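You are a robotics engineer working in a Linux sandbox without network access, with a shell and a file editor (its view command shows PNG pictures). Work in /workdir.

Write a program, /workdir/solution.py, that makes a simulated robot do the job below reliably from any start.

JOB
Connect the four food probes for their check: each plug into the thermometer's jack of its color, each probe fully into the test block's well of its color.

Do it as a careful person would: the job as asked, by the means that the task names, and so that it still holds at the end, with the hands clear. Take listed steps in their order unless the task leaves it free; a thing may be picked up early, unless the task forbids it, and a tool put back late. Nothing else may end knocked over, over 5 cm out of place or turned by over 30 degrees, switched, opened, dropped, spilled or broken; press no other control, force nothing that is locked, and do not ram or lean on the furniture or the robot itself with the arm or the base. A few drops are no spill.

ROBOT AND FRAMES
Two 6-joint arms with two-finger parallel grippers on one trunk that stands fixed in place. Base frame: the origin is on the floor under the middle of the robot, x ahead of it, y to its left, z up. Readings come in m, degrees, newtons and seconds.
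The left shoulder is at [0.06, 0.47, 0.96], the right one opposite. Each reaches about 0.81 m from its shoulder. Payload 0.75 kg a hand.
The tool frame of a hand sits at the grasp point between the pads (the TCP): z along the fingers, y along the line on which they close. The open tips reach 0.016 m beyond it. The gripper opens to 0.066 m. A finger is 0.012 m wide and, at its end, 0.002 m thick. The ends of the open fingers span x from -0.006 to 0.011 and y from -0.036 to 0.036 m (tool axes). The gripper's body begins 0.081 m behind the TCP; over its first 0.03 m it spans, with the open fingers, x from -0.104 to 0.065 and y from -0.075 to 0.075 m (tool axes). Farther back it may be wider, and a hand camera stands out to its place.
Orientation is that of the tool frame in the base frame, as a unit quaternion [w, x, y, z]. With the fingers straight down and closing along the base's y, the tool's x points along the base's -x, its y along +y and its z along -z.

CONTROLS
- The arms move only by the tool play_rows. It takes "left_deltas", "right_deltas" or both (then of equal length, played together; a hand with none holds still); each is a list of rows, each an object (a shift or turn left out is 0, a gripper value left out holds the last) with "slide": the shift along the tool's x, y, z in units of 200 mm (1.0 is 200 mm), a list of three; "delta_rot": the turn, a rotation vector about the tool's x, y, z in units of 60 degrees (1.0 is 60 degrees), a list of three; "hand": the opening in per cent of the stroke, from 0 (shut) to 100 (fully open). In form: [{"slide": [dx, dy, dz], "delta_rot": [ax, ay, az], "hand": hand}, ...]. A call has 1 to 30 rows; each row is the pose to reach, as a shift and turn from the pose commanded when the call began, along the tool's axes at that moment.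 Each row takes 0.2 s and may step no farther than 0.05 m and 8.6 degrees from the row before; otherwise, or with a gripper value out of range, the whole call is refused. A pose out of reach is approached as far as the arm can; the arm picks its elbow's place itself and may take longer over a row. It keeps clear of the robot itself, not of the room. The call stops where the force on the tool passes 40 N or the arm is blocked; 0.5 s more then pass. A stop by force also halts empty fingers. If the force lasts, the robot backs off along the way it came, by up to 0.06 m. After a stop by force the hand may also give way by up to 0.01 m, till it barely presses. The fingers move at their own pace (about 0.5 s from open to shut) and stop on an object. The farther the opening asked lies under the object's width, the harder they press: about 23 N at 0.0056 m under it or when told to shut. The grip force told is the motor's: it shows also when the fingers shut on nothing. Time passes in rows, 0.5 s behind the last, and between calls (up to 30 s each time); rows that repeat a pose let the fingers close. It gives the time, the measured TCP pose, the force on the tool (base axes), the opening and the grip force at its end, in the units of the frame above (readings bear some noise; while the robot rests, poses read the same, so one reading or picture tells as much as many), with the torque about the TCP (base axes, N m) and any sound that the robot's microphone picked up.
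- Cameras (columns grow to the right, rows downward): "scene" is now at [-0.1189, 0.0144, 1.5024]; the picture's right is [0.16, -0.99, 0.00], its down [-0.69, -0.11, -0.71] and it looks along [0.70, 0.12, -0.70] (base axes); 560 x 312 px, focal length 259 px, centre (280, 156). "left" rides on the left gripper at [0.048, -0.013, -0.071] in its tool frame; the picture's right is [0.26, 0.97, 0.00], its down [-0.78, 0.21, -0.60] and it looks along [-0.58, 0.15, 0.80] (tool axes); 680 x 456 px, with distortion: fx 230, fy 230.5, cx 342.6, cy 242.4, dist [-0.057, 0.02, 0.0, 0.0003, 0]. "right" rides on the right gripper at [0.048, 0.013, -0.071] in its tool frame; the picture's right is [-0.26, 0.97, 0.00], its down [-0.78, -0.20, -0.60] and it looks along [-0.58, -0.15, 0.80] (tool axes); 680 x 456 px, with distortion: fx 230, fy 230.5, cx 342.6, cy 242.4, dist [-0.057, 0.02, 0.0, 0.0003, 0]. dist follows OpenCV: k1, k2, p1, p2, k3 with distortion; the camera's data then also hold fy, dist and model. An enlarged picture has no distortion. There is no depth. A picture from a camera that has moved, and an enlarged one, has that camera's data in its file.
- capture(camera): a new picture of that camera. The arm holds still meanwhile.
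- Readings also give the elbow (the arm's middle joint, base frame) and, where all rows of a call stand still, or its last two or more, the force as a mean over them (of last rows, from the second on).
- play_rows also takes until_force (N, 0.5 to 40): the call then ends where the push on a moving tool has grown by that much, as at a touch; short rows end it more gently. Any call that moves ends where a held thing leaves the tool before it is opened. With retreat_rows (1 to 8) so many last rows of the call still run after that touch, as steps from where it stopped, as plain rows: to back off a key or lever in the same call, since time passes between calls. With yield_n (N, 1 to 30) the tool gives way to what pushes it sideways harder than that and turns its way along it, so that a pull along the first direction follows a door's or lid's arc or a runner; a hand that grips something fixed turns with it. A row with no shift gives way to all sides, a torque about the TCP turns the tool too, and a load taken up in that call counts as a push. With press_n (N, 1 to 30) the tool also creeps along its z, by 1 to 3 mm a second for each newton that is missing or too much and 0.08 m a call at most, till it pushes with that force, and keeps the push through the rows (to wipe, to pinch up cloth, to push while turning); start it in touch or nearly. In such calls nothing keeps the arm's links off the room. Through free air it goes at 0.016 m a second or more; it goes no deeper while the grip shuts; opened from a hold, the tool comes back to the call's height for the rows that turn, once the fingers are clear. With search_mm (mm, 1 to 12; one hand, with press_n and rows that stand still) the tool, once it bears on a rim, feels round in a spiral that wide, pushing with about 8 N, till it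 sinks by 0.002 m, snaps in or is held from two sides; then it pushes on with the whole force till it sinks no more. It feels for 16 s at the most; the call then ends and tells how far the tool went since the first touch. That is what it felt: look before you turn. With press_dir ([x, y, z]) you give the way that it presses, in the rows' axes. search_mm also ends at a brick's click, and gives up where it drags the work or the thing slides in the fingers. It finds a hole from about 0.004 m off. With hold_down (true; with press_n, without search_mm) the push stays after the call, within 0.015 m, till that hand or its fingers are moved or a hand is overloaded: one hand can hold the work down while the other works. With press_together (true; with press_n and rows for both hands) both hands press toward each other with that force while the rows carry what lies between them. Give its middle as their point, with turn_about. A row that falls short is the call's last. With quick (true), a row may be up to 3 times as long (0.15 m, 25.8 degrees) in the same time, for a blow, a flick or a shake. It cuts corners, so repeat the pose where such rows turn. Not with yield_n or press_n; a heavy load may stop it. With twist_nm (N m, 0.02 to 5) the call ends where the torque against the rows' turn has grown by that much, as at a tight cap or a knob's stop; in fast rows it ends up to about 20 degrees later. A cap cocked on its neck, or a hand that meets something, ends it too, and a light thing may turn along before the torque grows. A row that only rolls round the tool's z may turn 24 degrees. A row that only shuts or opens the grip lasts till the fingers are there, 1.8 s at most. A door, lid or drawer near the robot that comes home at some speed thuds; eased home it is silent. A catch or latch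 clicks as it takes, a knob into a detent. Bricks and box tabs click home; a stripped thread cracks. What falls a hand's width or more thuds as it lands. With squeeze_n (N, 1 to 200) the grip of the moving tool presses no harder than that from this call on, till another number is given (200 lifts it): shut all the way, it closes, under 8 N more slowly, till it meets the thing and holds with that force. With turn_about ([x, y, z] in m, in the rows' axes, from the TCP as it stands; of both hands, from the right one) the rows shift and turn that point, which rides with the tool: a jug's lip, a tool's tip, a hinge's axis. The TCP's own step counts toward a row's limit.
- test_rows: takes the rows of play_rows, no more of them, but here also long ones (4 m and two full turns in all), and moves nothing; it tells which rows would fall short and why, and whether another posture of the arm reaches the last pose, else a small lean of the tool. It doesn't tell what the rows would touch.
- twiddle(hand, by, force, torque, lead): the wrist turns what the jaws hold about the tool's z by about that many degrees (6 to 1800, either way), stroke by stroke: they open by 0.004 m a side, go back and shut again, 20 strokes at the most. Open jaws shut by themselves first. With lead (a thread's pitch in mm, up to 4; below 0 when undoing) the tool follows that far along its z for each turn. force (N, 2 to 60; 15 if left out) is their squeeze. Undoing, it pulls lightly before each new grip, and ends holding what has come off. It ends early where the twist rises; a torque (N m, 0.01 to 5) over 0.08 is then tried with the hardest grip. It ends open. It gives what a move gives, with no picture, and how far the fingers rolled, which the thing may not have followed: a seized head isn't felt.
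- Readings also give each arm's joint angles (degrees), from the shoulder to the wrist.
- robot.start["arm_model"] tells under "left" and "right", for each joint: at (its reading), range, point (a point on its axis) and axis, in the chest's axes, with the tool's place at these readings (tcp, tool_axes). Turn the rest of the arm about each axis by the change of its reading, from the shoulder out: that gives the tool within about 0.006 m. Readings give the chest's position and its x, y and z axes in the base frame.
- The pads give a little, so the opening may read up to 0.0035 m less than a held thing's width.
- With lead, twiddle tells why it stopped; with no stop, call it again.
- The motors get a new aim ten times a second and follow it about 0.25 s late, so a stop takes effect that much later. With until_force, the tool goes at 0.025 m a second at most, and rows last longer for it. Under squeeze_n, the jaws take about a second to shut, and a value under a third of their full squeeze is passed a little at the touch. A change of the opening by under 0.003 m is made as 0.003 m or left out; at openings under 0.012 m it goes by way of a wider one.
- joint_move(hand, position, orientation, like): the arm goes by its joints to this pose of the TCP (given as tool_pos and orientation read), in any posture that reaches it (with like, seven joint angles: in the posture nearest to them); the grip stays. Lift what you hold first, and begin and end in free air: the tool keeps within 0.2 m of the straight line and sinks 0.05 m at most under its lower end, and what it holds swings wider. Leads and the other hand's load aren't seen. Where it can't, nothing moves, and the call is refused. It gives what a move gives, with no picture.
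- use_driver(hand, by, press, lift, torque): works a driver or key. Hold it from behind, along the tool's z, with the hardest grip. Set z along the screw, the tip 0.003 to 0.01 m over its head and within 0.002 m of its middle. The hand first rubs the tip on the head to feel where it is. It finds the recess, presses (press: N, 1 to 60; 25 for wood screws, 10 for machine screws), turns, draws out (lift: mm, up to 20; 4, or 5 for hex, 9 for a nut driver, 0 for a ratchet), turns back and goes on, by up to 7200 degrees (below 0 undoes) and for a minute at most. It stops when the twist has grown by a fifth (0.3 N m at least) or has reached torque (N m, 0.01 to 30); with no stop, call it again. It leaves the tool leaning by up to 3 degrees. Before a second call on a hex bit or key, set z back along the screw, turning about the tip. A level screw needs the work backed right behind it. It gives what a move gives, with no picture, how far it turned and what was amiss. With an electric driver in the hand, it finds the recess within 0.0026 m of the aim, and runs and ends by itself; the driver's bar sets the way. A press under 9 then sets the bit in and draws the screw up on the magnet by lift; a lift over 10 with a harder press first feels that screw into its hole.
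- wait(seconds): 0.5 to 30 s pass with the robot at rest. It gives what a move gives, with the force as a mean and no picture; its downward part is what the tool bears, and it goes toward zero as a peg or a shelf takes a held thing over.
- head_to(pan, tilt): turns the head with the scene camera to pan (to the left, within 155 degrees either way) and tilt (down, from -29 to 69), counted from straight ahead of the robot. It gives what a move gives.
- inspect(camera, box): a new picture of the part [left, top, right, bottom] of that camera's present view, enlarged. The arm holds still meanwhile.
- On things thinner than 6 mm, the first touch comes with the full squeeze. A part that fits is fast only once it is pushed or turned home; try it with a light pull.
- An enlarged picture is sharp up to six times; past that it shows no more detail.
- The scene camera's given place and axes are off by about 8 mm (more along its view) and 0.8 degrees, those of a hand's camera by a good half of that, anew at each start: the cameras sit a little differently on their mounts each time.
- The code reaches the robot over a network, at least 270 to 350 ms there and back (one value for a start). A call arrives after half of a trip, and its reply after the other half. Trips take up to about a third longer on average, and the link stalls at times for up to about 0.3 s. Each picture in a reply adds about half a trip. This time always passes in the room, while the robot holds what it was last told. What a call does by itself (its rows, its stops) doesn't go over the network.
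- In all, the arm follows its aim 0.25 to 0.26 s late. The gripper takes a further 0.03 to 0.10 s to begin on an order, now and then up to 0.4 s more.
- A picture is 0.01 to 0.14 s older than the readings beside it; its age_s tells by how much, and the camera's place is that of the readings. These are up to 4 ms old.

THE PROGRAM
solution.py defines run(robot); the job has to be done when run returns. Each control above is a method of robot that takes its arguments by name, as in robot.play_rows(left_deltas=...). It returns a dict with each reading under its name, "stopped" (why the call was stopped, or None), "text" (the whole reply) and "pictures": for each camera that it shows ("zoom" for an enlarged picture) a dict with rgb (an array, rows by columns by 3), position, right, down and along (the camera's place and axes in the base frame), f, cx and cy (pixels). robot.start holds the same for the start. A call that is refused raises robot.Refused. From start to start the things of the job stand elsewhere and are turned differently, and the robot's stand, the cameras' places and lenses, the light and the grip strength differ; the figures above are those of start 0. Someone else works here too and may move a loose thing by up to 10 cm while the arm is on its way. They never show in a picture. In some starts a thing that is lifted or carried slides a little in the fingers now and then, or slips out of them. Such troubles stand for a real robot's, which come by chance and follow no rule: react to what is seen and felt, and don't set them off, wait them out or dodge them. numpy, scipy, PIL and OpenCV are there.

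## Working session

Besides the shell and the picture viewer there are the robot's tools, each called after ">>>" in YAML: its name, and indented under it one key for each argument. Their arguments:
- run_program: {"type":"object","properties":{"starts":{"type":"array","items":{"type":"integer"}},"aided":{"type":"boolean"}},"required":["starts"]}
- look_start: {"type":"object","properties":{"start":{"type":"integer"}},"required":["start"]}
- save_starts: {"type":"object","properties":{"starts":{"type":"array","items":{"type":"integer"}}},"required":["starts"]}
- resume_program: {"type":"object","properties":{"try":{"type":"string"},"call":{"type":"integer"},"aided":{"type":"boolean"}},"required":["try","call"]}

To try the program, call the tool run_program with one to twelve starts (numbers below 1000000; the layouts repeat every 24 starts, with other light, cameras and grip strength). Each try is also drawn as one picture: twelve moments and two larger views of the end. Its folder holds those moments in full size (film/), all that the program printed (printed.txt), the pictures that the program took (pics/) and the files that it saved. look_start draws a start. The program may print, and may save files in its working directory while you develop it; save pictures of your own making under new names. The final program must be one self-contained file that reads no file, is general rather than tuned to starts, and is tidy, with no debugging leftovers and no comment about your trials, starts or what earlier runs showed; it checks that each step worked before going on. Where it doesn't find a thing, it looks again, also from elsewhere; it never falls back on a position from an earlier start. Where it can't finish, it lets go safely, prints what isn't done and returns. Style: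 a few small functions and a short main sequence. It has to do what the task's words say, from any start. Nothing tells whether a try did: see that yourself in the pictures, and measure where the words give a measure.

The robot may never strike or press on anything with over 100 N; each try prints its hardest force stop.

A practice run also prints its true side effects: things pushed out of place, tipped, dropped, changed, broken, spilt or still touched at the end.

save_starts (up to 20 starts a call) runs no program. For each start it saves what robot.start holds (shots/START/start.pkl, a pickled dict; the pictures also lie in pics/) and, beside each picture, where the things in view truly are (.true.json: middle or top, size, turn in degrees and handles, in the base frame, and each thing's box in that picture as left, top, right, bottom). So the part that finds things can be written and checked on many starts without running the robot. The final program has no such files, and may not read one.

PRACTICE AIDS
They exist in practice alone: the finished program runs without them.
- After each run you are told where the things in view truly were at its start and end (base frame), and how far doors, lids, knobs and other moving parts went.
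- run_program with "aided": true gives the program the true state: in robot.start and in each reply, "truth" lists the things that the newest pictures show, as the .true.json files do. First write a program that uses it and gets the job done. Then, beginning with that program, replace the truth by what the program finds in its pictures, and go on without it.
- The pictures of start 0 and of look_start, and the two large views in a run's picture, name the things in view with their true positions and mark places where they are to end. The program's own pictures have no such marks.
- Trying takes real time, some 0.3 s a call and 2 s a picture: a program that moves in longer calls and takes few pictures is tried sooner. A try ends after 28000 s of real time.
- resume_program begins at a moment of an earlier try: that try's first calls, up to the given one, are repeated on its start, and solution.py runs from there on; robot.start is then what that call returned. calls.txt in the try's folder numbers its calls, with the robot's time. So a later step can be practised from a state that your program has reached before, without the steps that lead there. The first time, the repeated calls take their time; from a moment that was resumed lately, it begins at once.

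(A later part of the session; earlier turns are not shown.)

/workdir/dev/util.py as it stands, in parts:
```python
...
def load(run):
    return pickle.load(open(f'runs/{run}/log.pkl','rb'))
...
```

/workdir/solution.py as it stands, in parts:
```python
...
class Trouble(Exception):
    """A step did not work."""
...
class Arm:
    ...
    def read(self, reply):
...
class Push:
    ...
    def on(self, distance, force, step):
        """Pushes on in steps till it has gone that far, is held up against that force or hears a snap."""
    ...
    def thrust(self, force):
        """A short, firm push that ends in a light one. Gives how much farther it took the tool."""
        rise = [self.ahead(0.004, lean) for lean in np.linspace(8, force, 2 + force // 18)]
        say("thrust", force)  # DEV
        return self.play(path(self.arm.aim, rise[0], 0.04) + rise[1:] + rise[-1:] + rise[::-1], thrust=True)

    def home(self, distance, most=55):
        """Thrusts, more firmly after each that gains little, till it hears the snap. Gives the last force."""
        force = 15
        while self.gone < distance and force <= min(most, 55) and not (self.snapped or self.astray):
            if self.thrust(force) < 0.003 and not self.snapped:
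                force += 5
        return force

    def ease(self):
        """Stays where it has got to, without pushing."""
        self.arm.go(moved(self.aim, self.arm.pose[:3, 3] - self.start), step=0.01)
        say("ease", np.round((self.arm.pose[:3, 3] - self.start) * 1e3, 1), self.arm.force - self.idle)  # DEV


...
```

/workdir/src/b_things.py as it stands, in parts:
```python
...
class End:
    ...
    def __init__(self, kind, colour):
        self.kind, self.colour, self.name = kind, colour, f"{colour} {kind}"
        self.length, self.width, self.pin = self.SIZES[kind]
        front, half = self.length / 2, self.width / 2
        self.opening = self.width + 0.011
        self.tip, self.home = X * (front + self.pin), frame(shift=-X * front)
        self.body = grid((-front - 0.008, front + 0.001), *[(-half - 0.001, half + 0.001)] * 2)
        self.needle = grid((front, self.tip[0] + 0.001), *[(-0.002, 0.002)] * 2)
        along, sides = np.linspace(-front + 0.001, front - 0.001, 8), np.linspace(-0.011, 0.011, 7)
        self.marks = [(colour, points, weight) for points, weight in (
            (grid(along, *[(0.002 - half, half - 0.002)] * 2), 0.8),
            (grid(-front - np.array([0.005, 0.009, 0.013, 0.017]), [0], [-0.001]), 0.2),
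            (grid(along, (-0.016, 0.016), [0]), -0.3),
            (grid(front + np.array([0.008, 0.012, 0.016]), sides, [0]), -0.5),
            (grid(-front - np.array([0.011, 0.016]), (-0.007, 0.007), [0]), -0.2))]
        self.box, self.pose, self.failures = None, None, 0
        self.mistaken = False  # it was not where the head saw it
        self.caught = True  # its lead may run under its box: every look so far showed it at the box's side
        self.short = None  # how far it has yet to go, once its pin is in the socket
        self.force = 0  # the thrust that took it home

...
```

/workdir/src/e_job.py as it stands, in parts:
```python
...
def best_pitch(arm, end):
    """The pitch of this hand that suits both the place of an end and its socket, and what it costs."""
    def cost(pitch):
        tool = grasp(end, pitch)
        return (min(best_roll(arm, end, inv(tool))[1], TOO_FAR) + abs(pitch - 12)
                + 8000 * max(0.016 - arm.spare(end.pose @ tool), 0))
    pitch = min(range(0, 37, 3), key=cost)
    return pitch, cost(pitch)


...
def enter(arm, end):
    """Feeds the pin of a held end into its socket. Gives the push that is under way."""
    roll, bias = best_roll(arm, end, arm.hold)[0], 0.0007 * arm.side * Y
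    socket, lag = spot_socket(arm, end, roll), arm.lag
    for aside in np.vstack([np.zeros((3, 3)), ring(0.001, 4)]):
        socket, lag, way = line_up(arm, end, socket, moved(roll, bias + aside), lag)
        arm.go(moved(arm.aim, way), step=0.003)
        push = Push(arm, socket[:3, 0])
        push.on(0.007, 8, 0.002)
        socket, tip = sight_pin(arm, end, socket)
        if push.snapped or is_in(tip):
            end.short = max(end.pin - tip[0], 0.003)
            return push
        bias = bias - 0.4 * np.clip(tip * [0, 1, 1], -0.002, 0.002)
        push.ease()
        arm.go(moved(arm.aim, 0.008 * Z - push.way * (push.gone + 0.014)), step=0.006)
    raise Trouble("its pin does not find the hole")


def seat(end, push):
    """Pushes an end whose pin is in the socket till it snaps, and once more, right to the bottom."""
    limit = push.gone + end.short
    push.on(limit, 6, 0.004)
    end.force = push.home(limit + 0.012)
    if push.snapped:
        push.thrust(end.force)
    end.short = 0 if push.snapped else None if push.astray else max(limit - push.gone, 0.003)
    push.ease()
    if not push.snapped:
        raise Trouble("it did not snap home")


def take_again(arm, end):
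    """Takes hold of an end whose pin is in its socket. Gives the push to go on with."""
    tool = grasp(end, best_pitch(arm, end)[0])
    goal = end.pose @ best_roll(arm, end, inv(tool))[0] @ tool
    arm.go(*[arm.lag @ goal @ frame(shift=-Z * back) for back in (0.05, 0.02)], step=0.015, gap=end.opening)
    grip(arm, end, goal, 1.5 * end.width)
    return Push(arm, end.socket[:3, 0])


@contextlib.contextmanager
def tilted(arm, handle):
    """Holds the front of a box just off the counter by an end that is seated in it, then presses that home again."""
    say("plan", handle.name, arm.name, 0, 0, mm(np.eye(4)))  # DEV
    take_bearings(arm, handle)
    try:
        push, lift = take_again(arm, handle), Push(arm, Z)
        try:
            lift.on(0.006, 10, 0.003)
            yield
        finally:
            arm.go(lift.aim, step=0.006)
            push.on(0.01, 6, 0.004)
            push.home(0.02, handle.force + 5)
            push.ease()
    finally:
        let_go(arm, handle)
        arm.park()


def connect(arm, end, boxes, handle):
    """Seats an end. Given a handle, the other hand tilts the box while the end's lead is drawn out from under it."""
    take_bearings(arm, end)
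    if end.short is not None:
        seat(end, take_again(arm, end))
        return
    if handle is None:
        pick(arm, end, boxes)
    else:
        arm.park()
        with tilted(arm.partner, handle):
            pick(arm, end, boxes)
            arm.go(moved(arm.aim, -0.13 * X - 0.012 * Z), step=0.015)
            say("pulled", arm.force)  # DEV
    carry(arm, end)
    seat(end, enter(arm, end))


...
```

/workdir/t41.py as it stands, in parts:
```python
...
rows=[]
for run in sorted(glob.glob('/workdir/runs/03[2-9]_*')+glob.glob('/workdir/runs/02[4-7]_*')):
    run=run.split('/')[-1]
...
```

```bash
cd /workdir && rm -rf src037 && cp -r src src037 && python3 - <<'E'
def sub(f, a, b, n=1):
    s = open(f).read()
    assert s.count(a) == n, (f, a, s.count(a))
    open(f, 'w').write(s.replace(a, b))
f = 'src/e_job.py'
s = open(f).read()
a = s.index('def seat(end, push):'); b = s.index("def take_again(")
s = s[:a] + '''def seat(end, push):
    """Pushes an end whose pin is in the socket till it snaps, and once more. It must have gone the whole way."""
    limit = push.gone + end.short
    push.on(limit, 6, 0.004)
    force = push.home(limit + 0.012)
    if push.snapped:
        end.force = force
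        push.thrust(force)
    left = limit - push.gone
    end.short = 0 if push.snapped and left < 0.0008 else None if push.astray else max(left, 0.003)
    push.ease()
    if end.short != 0:
        raise Trouble("it did not go fully home")


def press(end, push):
    """Presses an end that has snapped in before right to the bottom."""
    push.on(0.01, 6, 0.004)
    push.home(0.02, end.force + 5)
    push.ease()
    end.short = 0


''' + s[b:]
open(f, 'w').write(s)
sub(f, '''            push.on(0.01, 6, 0.004)
            push.home(0.02, handle.force + 5)
            push.ease()
''', '''            press(handle, push)
''')
sub(f, "            end.short = max(end.pin - tip[0], 0.003)\n", "            end.short, end.force = max(end.pin - tip[0], 0.003), 0\n")
sub(f, "        seat(end, take_again(arm, end))\n", "        finish = press if end.force else seat\n        finish(end, take_again(arm, end))\n")
sub('src/b_things.py', "# the thrust that took it home", "# the thrust at which it snapped in; 0 till it has")
E
(cat src/[a-y]_*.py src/z_dev.py; echo; echo "RUN, CALL = '037_start149', 211; experiment=None"; cat dev/replay.py) > solution.py
```

```text
(no output)
```

>>> resume_program:
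  try: "037_start149"
  call: 211

```text
start 149: the program ran to its end; ended at 697 s after 232 calls; force stops 3, the hardest at 42 N; side effects: none; picture: runs/038_start149/film.png
truly, at the start (base frame, m): yellow lead middle [0.349, -0.097, 0.913]; yellow plug middle [0.347, 0.153, 0.916], turned -67.0 degrees; yellow probe middle [0.352, -0.373, 0.917], turned -150.0 degrees; blue lead middle [0.377, -0.029, 0.913]; blue plug middle [0.349, 0.22, 0.916], turned -76.0 degrees; blue probe middle [0.41, -0.303, 0.917], turned -150.0 degrees; red lead middle [0.417, -0.15, 0.913]; red plug middle [0.464, 0.085, 0.916], turned -91.0 degrees; red probe middle [0.421, -0.425, 0.917], turned -27.0 degrees; green lead middle [0.457, -0.061, 0.913]; green plug middle [0.437, 0.188, 0.916], turned -59.0 degrees; green probe middle [0.461, -0.335, 0.917], turned -56.0 degrees; bench thermometer middle [0.554, 0.018, 0.938], turned -90.0 degrees; test block middle [0.56, -0.299, 0.938], turned -98.0 degrees
truly, at the end (base frame, m): yellow lead middle [0.437, -0.153, 0.933]; yellow plug middle [0.524, 0.034, 0.94], turned -88.0 degrees; yellow probe middle [0.528, -0.358, 0.94], turned 136.0 degrees; blue lead middle [0.4, -0.173, 0.921]; blue plug middle [0.524, -0.038, 0.94], turned -89.0 degrees; blue probe middle [0.528, -0.322, 0.94], turned 145.0 degrees; red lead middle [0.427, -0.115, 0.922]; red plug middle [0.524, 0.07, 0.94], turned -87.0 degrees; red probe middle [0.528, -0.286, 0.94], turned -168.0 degrees; green lead middle [0.411, -0.138, 0.925]; green plug middle [0.524, -0.002, 0.94], turned -91.0 degrees; green probe middle [0.528, -0.251, 0.94], turned -90.0 degrees; test block middle [0.574, -0.305, 0.938], turned -90.0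 degrees
truly, parts that move: steel roll-top box lid turns from 0 (shut) to 78 (open) degrees: -0 at the start, -0 to -0 on the way, -0 at the end
red plug: it did not go fully home
All plugs and probes are seated.
```

```bash
cd /workdir && python3 - <<'E'
exec(open('/workdir/dev/lib.py').read())
for run in sorted(glob.glob('/workdir/runs/03[2-7]_*')+glob.glob('/workdir/runs/02[4-7]_*')):
    run=run.split('/')[-1]
    try: L,N,S=load(run)
    except Exception: continue
    for n in N:
        w=n.get('text','').split()
        if w[:1]==['plan'] and 'at' in w and int(w[4])<9: print(run,' '.join(w[1:6]),' '.join(w[w.index('at'):]))
E
sed -i 's/pitch = min(range(0, 37, 3), key=cost)/pitch = min(range(6, 37, 3), key=cost)/' src/e_job.py; ./build.sh
```

```text
024_start73 green probe right 0 79 at [-66.5 4.9 -23. ] [ -0. -0. -146.4]
026_start79 green probe right 3 74 at [-130.5 223.7 -23. ] [ -0. -0. -132.1]
026_start80 green plug left 0 31 at [-83. 134.5 -23.5] [ 0. 0. 147.]
026_start80 green plug left 0 110 at [-82.6 134.4 -23.5] [ 0. 0. 150.1]
026_start80 green plug left 0 38 at [-83.1 134.4 -23.5] [ 0. 0. 147.1]
026_start80 green plug left 0 39 at [-83.7 134.3 -23.5] [ 0. 0. 147.1]
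037_start149 red plug left 3 29 at [-65.8 74.1 -23.5] [ 0. 0. 71.6]
```

>>> run_program:
  starts: [156,157,158,159,160,161,162,163,164,165,166,167]

```text
start 156: the program ran to its end; ended at 647 s after 409 calls; force stops 0; side effects: none; picture: runs/039_start156/film.png
truly, at the start (base frame, m): yellow lead middle [0.294, -0.025, 0.913]; yellow plug middle [0.292, 0.225, 0.916], turned -70.0 degrees; yellow probe middle [0.295, -0.302, 0.917], turned -149.0 degrees; blue lead middle [0.392, 0.057, 0.913]; blue plug middle [0.423, 0.305, 0.916], turned -108.0 degrees; blue probe middle [0.364, -0.217, 0.917], turned -163.0 degrees; red lead middle [0.389, -0.093, 0.914]; red plug middle [0.371, 0.156, 0.916], turned -96.0 degrees; red probe middle [0.391, -0.369, 0.917], turned -2.0 degrees; green lead middle [0.416, -0.024, 0.913]; green plug middle [0.398, 0.225, 0.917], turned -83.0 degrees; green probe middle [0.423, -0.3, 0.917], turned -89.0 degrees; bench thermometer middle [0.495, 0.058, 0.938], turned -82.0 degrees; test block middle [0.51, -0.236, 0.938], turned -93.0 degrees; measuring jug middle [0.675, -0.06, 0.982], turned 20.0 degrees; pomegranate middle [0.65, -0.195, 0.954], turned -90.0 degrees
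truly, at the end (base frame, m): yellow lead middle [0.378, -0.102, 0.929]; yellow plug middle [0.474, 0.084, 0.94], turned -37.0 degrees; yellow probe middle [0.478, -0.293, 0.94], turned -154.0 degrees; blue lead middle [0.36, -0.093, 0.921]; blue plug middle [0.474, 0.013, 0.94], turned -88.0 degrees; blue probe middle [0.478, -0.257, 0.94], turned -110.0 degrees; red lead middle [0.367, -0.047, 0.922]; red plug middle [0.474, 0.121, 0.94], turned -56.0 degrees; red probe middle [0.478, -0.221, 0.94], turned -130.0 degrees; green lead middle [0.342, -0.065, 0.922]; green plug middle [0.474, 0.049, 0.94], turned -84.0 degrees; green probe middle [0.478, -0.185, 0.94], turned -132.0 degrees; test block middle [0.524, -0.239, 0.938], turned -90.0 degrees
truly, parts that move: steel roll-top box lid turns from 0 (shut) to 78 (open) degrees: -0 at the start, -0 to -0 on the way, -0 at the end
All plugs and probes are seated.

start 157: the program ran to its end; ended at 596 s after 397 calls; force stops 0; side effects: none; picture: runs/039_start157/film.png
truly, at the start (base frame, m): yellow lead middle [0.305, -0.117, 0.913]; yellow plug middle [0.299, 0.133, 0.916], turned -69.0 degrees; yellow probe middle [0.311, -0.394, 0.917], turned -148.0 degrees; blue lead middle [0.345, -0.125, 0.913]; blue plug middle [0.339, 0.125, 0.916], turned -80.0 degrees; blue probe middle [0.352, -0.401, 0.917], turned -152.0 degrees; red lead middle [0.395, -0.202, 0.913]; red plug middle [0.395, 0.048, 0.916], turned -115.0 degrees; red probe middle [0.394, -0.478, 0.917], turned -41.0 degrees; green lead middle [0.438, -0.122, 0.913]; green plug middle [0.44, 0.128, 0.916], turned -63.0 degrees; green probe middle [0.437, -0.399, 0.917], turned -103.0 degrees; test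 block middle [0.511, -0.34, 0.938], turned -95.0 degrees; bench thermometer middle [0.511, -0.04, 0.938], turned -92.0 degrees; measuring jug middle [0.675, -0.16, 0.982], turned 20.0 degrees; pomegranate middle [0.65, -0.295, 0.954], turned -90.0 degrees
truly, at the end (base frame, m): yellow lead middle [0.377, -0.208, 0.93]; yellow plug middle [0.474, -0.024, 0.94], turned 74.0 degrees; yellow probe middle [0.478, -0.398, 0.94], turned 81.0 degrees; blue lead middle [0.347, -0.22, 0.923]; blue plug middle [0.474, -0.095, 0.94], turned 44.0 degrees; blue probe middle [0.478, -0.362, 0.94], turned -114.0 degrees; red lead middle [0.367, -0.154, 0.92]; red plug middle [0.474, 0.012, 0.94], turned 89.0 degrees; red probe middle [0.478, -0.326, 0.94], turned -107.0 degrees; green lead middle [0.342, -0.181, 0.922]; green plug middle [0.474, -0.059, 0.94], turned -89.0 degrees; green probe middle [0.477, -0.29, 0.94], turned -89.0 degrees; test block middle [0.523, -0.343, 0.938], turned -90.0 degrees
truly, parts that move: steel roll-top box lid turns from 0 (shut) to 78 (open) degrees: -0 at the start, -0 to -0 on the way, -0 at the end
All plugs and probes are seated.

start 158: the program ran to its end; ended at 617 s after 409 calls; force stops 0; side effects: none; picture: runs/039_start158/film.png
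truly, at the start (base frame, m): yellow lead middle [0.303, -0.089, 0.913]; yellow plug middle [0.307, 0.161, 0.916], turned -72.0 degrees; yellow probe middle [0.299, -0.365, 0.917], turned -151.0 degrees; blue lead middle [0.378, 0.002, 0.913]; blue plug middle [0.401, 0.251, 0.916], turned 34.0 degrees; blue probe middle [0.354, -0.273, 0.917], turned 99.0 degrees; red lead middle [0.395, -0.07, 0.913]; red plug middle [0.372, 0.179, 0.917], turned -76.0 degrees; red probe middle [0.396, -0.346, 0.917], turned -90.0 degrees; green lead middle [0.434, -0.037, 0.913]; green plug middle [0.433, 0.213, 0.916], turned -62.0 degrees; green probe middle [0.434, -0.314, 0.917], turned -103.0 degrees; bench thermometer middle [0.506, 0.078, 0.938], turned -82.0 degrees; test block middle [0.505, -0.226, 0.938], turned -93.0 degrees; pomegranate middle [0.65, -0.195, 0.954], turned -90.0 degrees; measuring jug middle [0.675, -0.06, 0.982], turned 20.0 degrees
truly, at the end (base frame, m): yellow lead middle [0.38, -0.088, 0.925]; yellow plug middle [0.474, 0.101, 0.94], turned -60.0 degrees; yellow probe middle [0.478, -0.283, 0.94], turned -135.0 degrees; blue lead middle [0.37, -0.079, 0.926]; blue plug middle [0.474, 0.029, 0.94], turned -89.0 degrees; blue probe middle [0.478, -0.247, 0.94], turned -90.0 degrees; red lead middle [0.371, -0.033, 0.921]; red plug middle [0.474, 0.137, 0.94], turned -65.0 degrees; red probe middle [0.478, -0.211, 0.94], turned 142.0 degrees; green lead middle [0.458, -0.049, 0.92]; green plug middle [0.474, 0.065, 0.94], turned -94.0 degrees; green probe middle [0.478, -0.175, 0.94], turned -90.0 degrees
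truly, parts that move: steel roll-top box lid turns from 0 (shut) to 78 (open) degrees: -0 at the start, -0 to -0 on the way, -0 at the end
All plugs and probes are seated.

start 159: the program ran to its end; ended at 621 s after 400 calls; force stops 0; side effects: none; picture: runs/039_start159/film.png
truly, at the start (base frame, m): yellow lead middle [0.314, 0.026, 0.913]; yellow plug middle [0.321, 0.276, 0.916], turned -72.0 degrees; yellow probe middle [0.306, -0.25, 0.917], turned -151.0 degrees; blue lead middle [0.368, 0.012, 0.913]; blue plug middle [0.372, 0.262, 0.916], turned -57.0 degrees; blue probe middle [0.365, -0.264, 0.917], turned -178.0 degrees; red lead middle [0.387, -0.114, 0.913]; red plug middle [0.378, 0.136, 0.916], turned -110.0 degrees; red probe middle [0.395, -0.39, 0.917], turned -45.0 degrees; green lead middle [0.434, -0.01, 0.913]; green plug middle [0.432, 0.24, 0.916], turned -62.0 degrees; green probe middle [0.435, -0.287, 0.917], turned -102.0 degrees; test block middle [0.505, -0.228, 0.938], turned -94.0 degrees; bench thermometer middle [0.511, 0.077, 0.938], turned -85.0 degrees; pomegranate middle [0.65, -0.195, 0.954], turned -90.0 degrees; measuring jug middle [0.675, -0.06, 0.982], turned 20.0 degrees
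truly, at the end (base frame, m): yellow lead middle [0.379, -0.088, 0.931]; yellow plug middle [0.474, 0.097, 0.94], turned 46.0 degrees; yellow probe middle [0.478, -0.285, 0.94], turned -113.0 degrees; blue lead middle [0.348, -0.108, 0.922]; blue plug middle [0.474, 0.025, 0.94], turned -85.0 degrees; blue probe middle [0.478, -0.25, 0.94], turned 175.0 degrees; red lead middle [0.369, -0.038, 0.92]; red plug middle [0.474, 0.133, 0.94], turned -74.0 degrees; red probe middle [0.478, -0.214, 0.94], turned -110.0 degrees; green lead middle [0.352, -0.077, 0.925]; green plug middle [0.474, 0.061, 0.94], turned -17.0 degrees; green probe middle [0.478, -0.178, 0.94], turned -114.0 degrees; test block middle [0.524, -0.232, 0.938], turned -90.0 degrees
truly, parts that move: steel roll-top box lid turns from 0 (shut) to 78 (open) degrees: -0 at the start, -0 to -0 on the way, -0 at the end
All plugs and probes are seated.

start 160: the program ran to its end; ended at 681 s after 420 calls; force stops 0; side effects: none; picture: runs/039_start160/film.png
truly, at the start (base frame, m): yellow lead middle [0.396, -0.043, 0.913]; yellow plug middle [0.425, 0.203, 0.916], turned -96.0 degrees; yellow probe middle [0.363, -0.316, 0.917], turned -154.0 degrees; blue lead middle [0.4, -0.159, 0.913]; blue plug middle [0.401, 0.089, 0.917], turned -79.0 degrees; blue probe middle [0.38, -0.435, 0.917], turned 168.0 degrees; red lead middle [0.435, -0.155, 0.913]; red plug middle [0.439, 0.095, 0.916], turned -118.0 degrees; red probe middle [0.43, -0.431, 0.917], turned -41.0 degrees; green lead middle [0.478, -0.133, 0.913]; green plug middle [0.489, 0.117, 0.916], turned -65.0 degrees; green probe middle [0.467, -0.409, 0.917], turned -105.0 degrees; test block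 middle [0.556, -0.321, 0.938], turned -93.0 degrees; bench thermometer middle [0.556, -0.008, 0.938], turned -90.0 degrees
truly, at the end (base frame, m): yellow lead middle [0.433, -0.181, 0.933]; yellow plug middle [0.524, 0.01, 0.94], turned -89.0 degrees; yellow probe middle [0.528, -0.377, 0.94], turned -129.0 degrees; blue lead middle [0.399, -0.193, 0.923]; blue plug middle [0.524, -0.062, 0.94], turned 61.0 degrees; blue probe middle [0.528, -0.341, 0.94], turned -158.0 degrees; red lead middle [0.42, -0.127, 0.921]; red plug middle [0.524, 0.046, 0.94], turned -89.0 degrees; red probe middle [0.528, -0.305, 0.94], turned -108.0 degrees; green lead middle [0.394, -0.157, 0.924]; green plug middle [0.524, -0.026, 0.94], turned -90.0 degrees; green probe middle [0.528, -0.269, 0.94], turned -90.0 degrees; test block middle [0.574, -0.323, 0.938], turned -90.0 degrees
truly, parts that move: steel roll-top box lid turns from 0 (shut) to 78 (open) degrees: -0 at the start, -0 to -0 on the way, -0 at the end
green plug: the left hand can't reach the socket with this hold
All plugs and probes are seated.

start 161: the program ran to its end; ended at 686 s after 444 calls; force stops 1, the hardest at 40 N; side effects: none; picture: runs/039_start161/film.png
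truly, at the start (base frame, m): yellow lead middle [0.269, -0.162, 0.913]; yellow plug middle [0.267, 0.088, 0.916], turned -70.0 degrees; yellow probe middle [0.271, -0.438, 0.917], turned -149.0 degrees; blue lead middle [0.326, -0.023, 0.914]; blue plug middle [0.338, 0.227, 0.916], turned -20.0 degrees; blue probe middle [0.309, -0.298, 0.917], turned 130.0 degrees; red lead middle [0.334, -0.162, 0.913]; red plug middle [0.334, 0.087, 0.917], turned -94.0 degrees; red probe middle [0.342, -0.439, 0.917], turned 71.0 degrees; green lead middle [0.381, -0.105, 0.913]; green plug middle [0.372, 0.145, 0.916], turned -61.0 degrees; green probe middle [0.39, -0.382, 0.917], turned -101.0 degrees; test block middle [0.466, -0.332, 0.938], turned -92.0 degrees; bench thermometer middle [0.438, -0.025, 0.938], turned -92.0 degrees; pepper mill head middle [0.739, 0.478, 1.075], turned to -0.0 degrees (shut 0.0, open 360.0); salt mill head middle [0.741, 0.412, 1.075], turned to 0.0 degrees (shut 0.0, open 360.0)
truly, at the end (base frame, m): yellow lead middle [0.328, -0.189, 0.928]; yellow plug middle [0.424, -0.008, 0.94], turned 90.0 degrees; yellow probe middle [0.428, -0.387, 0.94], turned -146.0 degrees; blue lead middle [0.329, -0.188, 0.939]; blue plug middle [0.424, -0.08, 0.94], turned -91.0 degrees; blue probe middle [0.428, -0.351, 0.94], turned -79.0 degrees; red lead middle [0.324, -0.153, 0.923]; red probe middle [0.428, -0.315, 0.94], turned 169.0 degrees; green lead middle [0.318, -0.188, 0.922]; green plug middle [0.424, -0.044, 0.94], turned -90.0 degrees; green probe middle [0.428, -0.279, 0.94], turned -90.0 degrees; test block middle [0.474, -0.333, 0.938], turned -90.0 degrees; utensil crock middle [0.65, -0.5, 0.99], turned -90.0 degrees
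truly, parts that move: pepper mill head turns from 0 (shut) to 360 (open) degrees: -0 at the start, -0 to -0 on the way, -0 at the end; salt mill head turns from 0 (shut) to 360 (open) degrees: 0 at the start, 0 to 0 on the way, 0 at the end; steel roll-top box lid turns from 0 (shut) to 78 (open) degrees: -0 at the start, -0 to -0 on the way, -0 at the end
All plugs and probes are seated.

start 162: the program ran to its end; ended at 610 s after 391 calls; force stops 0; side effects: none; picture: runs/039_start162/film.png
truly, at the start (base frame, m): yellow lead middle [0.343, 0.078, 0.914]; yellow plug middle [0.385, 0.313, 0.916], turned -86.0 degrees; yellow probe middle [0.313, -0.178, 0.917], turned -154.0 degrees; blue lead middle [0.348, 0.03, 0.913]; blue plug middle [0.345, 0.279, 0.916], turned -80.0 degrees; blue probe middle [0.347, -0.246, 0.917], turned -139.0 degrees; red lead middle [0.394, -0.041, 0.913]; red plug middle [0.403, 0.208, 0.918], turned 175.0 degrees; red probe middle [0.399, -0.318, 0.917], turned 7.0 degrees; green lead middle [0.421, 0.096, 0.913]; green plug middle [0.429, 0.346, 0.916], turned -62.0 degrees; green probe middle [0.411, -0.18, 0.917], turned -104.0 degrees; bench thermometer middle [0.502, 0.085, 0.938], turned -96.0 degrees; test block middle [0.508, -0.147, 0.938], turned -96.0 degrees; measuring jug middle [0.675, -0.01, 0.982], turned 20.0 degrees; pomegranate middle [0.65, -0.145, 0.954], turned -90.0 degrees
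truly, at the end (base frame, m): yellow lead middle [0.355, -0.046, 0.922]; yellow plug middle [0.474, 0.097, 0.94], turned -11.0 degrees; yellow probe middle [0.478, -0.205, 0.94], turned 180.0 degrees; blue lead middle [0.343, -0.055, 0.924]; blue plug middle [0.474, 0.025, 0.94], turned -59.0 degrees; blue probe middle [0.478, -0.169, 0.94], turned 158.0 degrees; red lead middle [0.349, -0.002, 0.921]; red plug middle [0.474, 0.133, 0.94], turned -81.0 degrees; red probe middle [0.478, -0.133, 0.94], turned 91.0 degrees; green lead middle [0.422, 0.005, 0.923]; green probe middle [0.478, -0.097, 0.94], turned -90.0 degrees
truly, parts that move: steel roll-top box lid turns from 0 (shut) to 78 (open) degrees: -0 at the start, -0 to -0 on the way, -0 at the end
All plugs and probes are seated.

start 163: the program ran to its end; ended at 600 s after 409 calls; force stops 0; side effects: none; picture: runs/039_start163/film.png
truly, at the start (base frame, m): yellow lead middle [0.255, -0.131, 0.913]; yellow plug middle [0.255, 0.119, 0.916], turned -71.0 degrees; yellow probe middle [0.256, -0.408, 0.917], turned -150.0 degrees; blue lead middle [0.321, -0.029, 0.913]; blue plug middle [0.352, 0.218, 0.916], turned -83.0 degrees; blue probe middle [0.294, -0.302, 0.917], turned -150.0 degrees; red lead middle [0.314, -0.2, 0.914]; red plug middle [0.303, 0.049, 0.916], turned -87.0 degrees; red probe middle [0.312, -0.475, 0.917], turned -68.0 degrees; green lead middle [0.354, -0.119, 0.913]; green plug middle [0.331, 0.129, 0.917], turned -84.0 degrees; green probe middle [0.377, -0.395, 0.917], turned -59.0 degrees; test block middle [0.452, -0.268, 0.938], turned -92.0 degrees; bench thermometer middle [0.454, -0.062, 0.938], turned -85.0 degrees; pomegranate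 middle [0.6, -0.295, 0.954], turned -90.0 degrees; measuring jug middle [0.625, -0.16, 0.982], turned 20.0 degrees
truly, at the end (base frame, m): yellow lead middle [0.299, -0.178, 0.928]; yellow plug middle [0.424, -0.04, 0.94], turned 58.0 degrees; yellow probe middle [0.428, -0.324, 0.94], turned -163.0 degrees; blue lead middle [0.316, -0.146, 0.923]; blue plug middle [0.424, -0.112, 0.94], turned -90.0 degrees; blue probe middle [0.428, -0.288, 0.94], turned -144.0 degrees; red lead middle [0.297, -0.136, 0.921]; red plug middle [0.424, -0.004, 0.94], turned 86.0 degrees; red probe middle [0.428, -0.252, 0.94], turned -169.0 degrees; green lead middle [0.285, -0.159, 0.924]; green plug middle [0.424, -0.076, 0.94], turned 39.0 degrees; green probe middle [0.428, -0.216, 0.94], turned -147.0 degrees; test block middle [0.474, -0.27, 0.938], turned -90.0 degrees; utensil crock middle [0.65, -0.5, 0.99], turned -90.0 degrees
truly, parts that move: steel roll-top box lid turns from 0 (shut) to 78 (open) degrees: -0 at the start, -0 to -0 on the way, -0 at the end
All plugs and probes are seated.

start 164: the program ran to its end; ended at 614 s after 404 calls; force stops 0; side effects: none; picture: runs/039_start164/film.png
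truly, at the start (base frame, m): yellow lead middle [0.307, -0.132, 0.913]; yellow plug middle [0.3, 0.118, 0.916], turned -69.0 degrees; yellow probe middle [0.314, -0.408, 0.917], turned -148.0 degrees; blue lead middle [0.42, 0.057, 0.914]; blue plug middle [0.455, 0.303, 0.916], turned -72.0 degrees; blue probe middle [0.352, -0.208, 0.917], turned -145.0 degrees; red lead middle [0.387, -0.129, 0.913]; red plug middle [0.387, 0.12, 0.916], turned -67.0 degrees; red probe middle [0.395, -0.405, 0.917], turned -46.0 degrees; green lead middle [0.44, -0.054, 0.913]; green plug middle [0.459, 0.195, 0.916], turned -59.0 degrees; green probe middle [0.433, -0.331, 0.917], turned -157.0 degrees; test block middle [0.5, -0.27, 0.938], turned -88.0 degrees; bench thermometer middle [0.514, 0.022, 0.938], turned -93.0 degrees; pomegranate middle [0.65, -0.245, 0.954], turned -90.0 degrees; measuring jug middle [0.675, -0.11, 0.982], turned 20.0 degrees
truly, at the end (base frame, m): yellow lead middle [0.37, -0.141, 0.931]; yellow plug middle [0.474, 0.037, 0.94], turned -90.0 degrees; yellow probe middle [0.478, -0.323, 0.94], turned -161.0 degrees; blue lead middle [0.354, -0.132, 0.925]; blue plug middle [0.474, -0.035, 0.94], turned -89.0 degrees; blue probe middle [0.478, -0.287, 0.94], turned -90.0 degrees; red lead middle [0.398, -0.074, 0.921]; red plug middle [0.474, 0.073, 0.94], turned -64.0 degrees; red probe middle [0.478, -0.251, 0.94], turned -98.0 degrees; green lead middle [0.404, -0.073, 0.93]; green plug middle [0.474, 0.001, 0.94], turned -90.0 degrees; green probe middle [0.478, -0.215, 0.94], turned -90.0 degrees; test block middle [0.524, -0.269, 0.938], turned -90.0 degrees
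truly, parts that move: steel roll-top box lid turns from 0 (shut) to 78 (open) degrees: -0 at the start, -0 to -0 on the way, -0 at the end
All plugs and probes are seated.

start 165: the program ran to its end; ended at 608 s after 390 calls; force stops 0; side effects: none; picture: runs/039_start165/film.png
truly, at the start (base frame, m): yellow lead middle [0.245, 0.015, 0.913]; yellow plug middle [0.246, 0.265, 0.916], turned -71.0 degrees; yellow probe middle [0.244, -0.261, 0.917], turned -150.0 degrees; blue lead middle [0.307, 0.014, 0.913]; blue plug middle [0.311, 0.264, 0.916], turned -83.0 degrees; blue probe middle [0.304, -0.263, 0.917], turned -155.0 degrees; red lead middle [0.353, -0.012, 0.913]; red plug middle [0.351, 0.238, 0.916], turned -115.0 degrees; red probe middle [0.355, -0.288, 0.917], turned -41.0 degrees; green lead middle [0.389, 0.036, 0.913]; green plug middle [0.385, 0.286, 0.916], turned -62.0 degrees; green probe middle [0.392, -0.24, 0.917], turned -102.0 degrees; bench thermometer middle [0.465, 0.103, 0.938], turned -93.0 degrees; test block middle [0.461, -0.192, 0.938], turned -86.0 degrees; pomegranate middle [0.6, -0.145, 0.954], turned -90.0 degrees; measuring jug middle [0.625, -0.01, 0.982], turned 20.0 degrees
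truly, at the end (base frame, m): yellow lead middle [0.321, -0.054, 0.93]; yellow plug middle [0.424, 0.12, 0.94], turned 40.0 degrees; yellow probe middle [0.428, -0.244, 0.94], turned -116.0 degrees; blue lead middle [0.296, -0.088, 0.922]; blue plug middle [0.424, 0.048, 0.94], turned -36.0 degrees; blue probe middle [0.428, -0.208, 0.94], turned 133.0 degrees; red lead middle [0.313, -0.005, 0.921]; red plug middle [0.424, 0.156, 0.94], turned -46.0 degrees; red probe middle [0.428, -0.172, 0.94], turned -139.0 degrees; green lead middle [0.301, -0.032, 0.927]; green plug middle [0.424, 0.084, 0.94], turned -87.0 degrees; green probe middle [0.428, -0.137, 0.94], turned -90.0 degrees; test block middle [0.474, -0.19, 0.938], turned -90.0 degrees
truly, parts that move: steel roll-top box lid turns from 0 (shut) to 78 (open) degrees: -0 at the start, -0 to -0 on the way, -0 at the end
All plugs and probes are seated.

start 166: the program ran to its end; ended at 679 s after 432 calls; force stops 0; side effects: none; picture: runs/039_start166/film.png
truly, at the start (base frame, m): yellow lead middle [0.261, -0.172, 0.913]; yellow plug middle [0.274, 0.078, 0.916], turned -70.0 degrees; yellow probe middle [0.248, -0.448, 0.917], turned -155.0 degrees; blue lead middle [0.305, -0.037, 0.914]; blue plug middle [0.326, 0.206, 0.916], turned -163.0 degrees; blue probe middle [0.385, -0.293, 0.918], turned -5.0 degrees; red lead middle [0.338, -0.17, 0.913]; red plug middle [0.336, 0.076, 0.916], turned -118.0 degrees; red probe middle [0.318, -0.444, 0.917], turned -110.0 degrees; green lead middle [0.365, -0.116, 0.913]; green plug middle [0.37, 0.134, 0.916], turned -53.0 degrees; green probe middle [0.359, -0.392, 0.917], turned -96.0 degrees; test block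 middle [0.465, -0.344, 0.938], turned -91.0 degrees; bench thermometer middle [0.446, -0.025, 0.938], turned -85.0 degrees; measuring jug middle [0.625, -0.16, 0.982], turned 20.0 degrees; pomegranate middle [0.6, -0.295, 0.954], turned -90.0 degrees
truly, at the end (base frame, m): yellow lead middle [0.339, -0.198, 0.932]; yellow plug middle [0.424, -0.002, 0.94], turned 92.0 degrees; yellow probe middle [0.428, -0.398, 0.94], turned 178.0 degrees; blue lead middle [0.3, -0.212, 0.923]; blue plug middle [0.424, -0.074, 0.94], turned -89.0 degrees; blue probe middle [0.428, -0.362, 0.94], turned 176.0 degrees; red lead middle [0.323, -0.149, 0.92]; red plug middle [0.424, 0.034, 0.94], turned -82.0 degrees; red probe middle [0.428, -0.326, 0.94], turned -107.0 degrees; green lead middle [0.308, -0.139, 0.922]; green plug middle [0.424, -0.038, 0.94], turned -78.0 degrees; green probe middle [0.428, -0.29, 0.94], turned -90.0 degrees; test block middle [0.474, -0.344, 0.938], turned -90.0 degrees; utensil crock middle [0.65, -0.5, 0.99], turned -90.0 degrees
green plug: it did not go fully home
All plugs and probes are seated.

start 167: the program ran to its end; ended at 635 s after 399 calls; force stops 0; side effects: none; picture: runs/039_start167/film.png
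truly, at the start (base frame, m): yellow lead middle [0.255, -0.063, 0.913]; yellow plug middle [0.257, 0.187, 0.916], turned -71.0 degrees; yellow probe middle [0.252, -0.34, 0.917], turned -150.0 degrees; blue lead middle [0.295, -0.077, 0.913]; blue plug middle [0.293, 0.173, 0.916], turned -81.0 degrees; blue probe middle [0.298, -0.353, 0.917], turned -153.0 degrees; red lead middle [0.322, 0.004, 0.913]; red plug middle [0.313, 0.254, 0.916], turned -113.0 degrees; red probe middle [0.332, -0.272, 0.917], turned -39.0 degrees; green lead middle [0.374, -0.014, 0.913]; green plug middle [0.372, 0.236, 0.916], turned -62.0 degrees; green probe middle [0.377, -0.29, 0.917], turned -102.0 degrees; test block middle [0.455, -0.245, 0.938], turned -85.0 degrees; bench thermometer middle [0.451, 0.036, 0.938], turned -97.0 degrees; pomegranate middle [0.6, -0.195, 0.954], turned -90.0 degrees; measuring jug middle [0.625, -0.06, 0.982], turned 20.0 degrees
truly, at the end (base frame, m): yellow lead middle [0.314, -0.122, 0.93]; yellow plug middle [0.424, 0.047, 0.94], turned 28.0 degrees; yellow probe middle [0.428, -0.295, 0.94], turned -75.0 degrees; blue lead middle [0.291, -0.136, 0.924]; blue plug middle [0.424, -0.025, 0.94], turned -88.0 degrees; blue probe middle [0.428, -0.259, 0.94], turned -120.0 degrees; red lead middle [0.307, -0.063, 0.922]; red plug middle [0.424, 0.083, 0.94], turned -12.0 degrees; red probe middle [0.428, -0.223, 0.94], turned -134.0 degrees; green lead middle [0.291, -0.097, 0.923]; green plug middle [0.424, 0.011, 0.94], turned -85.0 degrees; green probe middle [0.428, -0.187, 0.94], turned -137.0 degrees; test block middle [0.474, -0.241, 0.938], turned -90.0 degrees
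truly, parts that move: steel roll-top box lid turns from 0 (shut) to 78 (open) degrees: -0 at the start, -0 to -0 on the way, -0 at the end
All plugs and probes are seated.
```

```bash
cd /workdir && cat release.sh && ./release.sh && wc -l solution.py && awk 'length>120' solution.py | wc -l && grep -nE "DEV|say\(|note\(|pickle|open\(|truth" solution.py | head; python3 -m pyflakes solution.py 2>&1 | head
```

```text
#!/bin/bash
cd /workdir; cat src/[a-y]_*.py | grep -v '# DEV$' > ${1:-solution.py}; python3 -c "import ast;ast.parse(open('${1:-solution.py}').read())"
1180 solution.py
0
python3.13: No module named pyflakes
```

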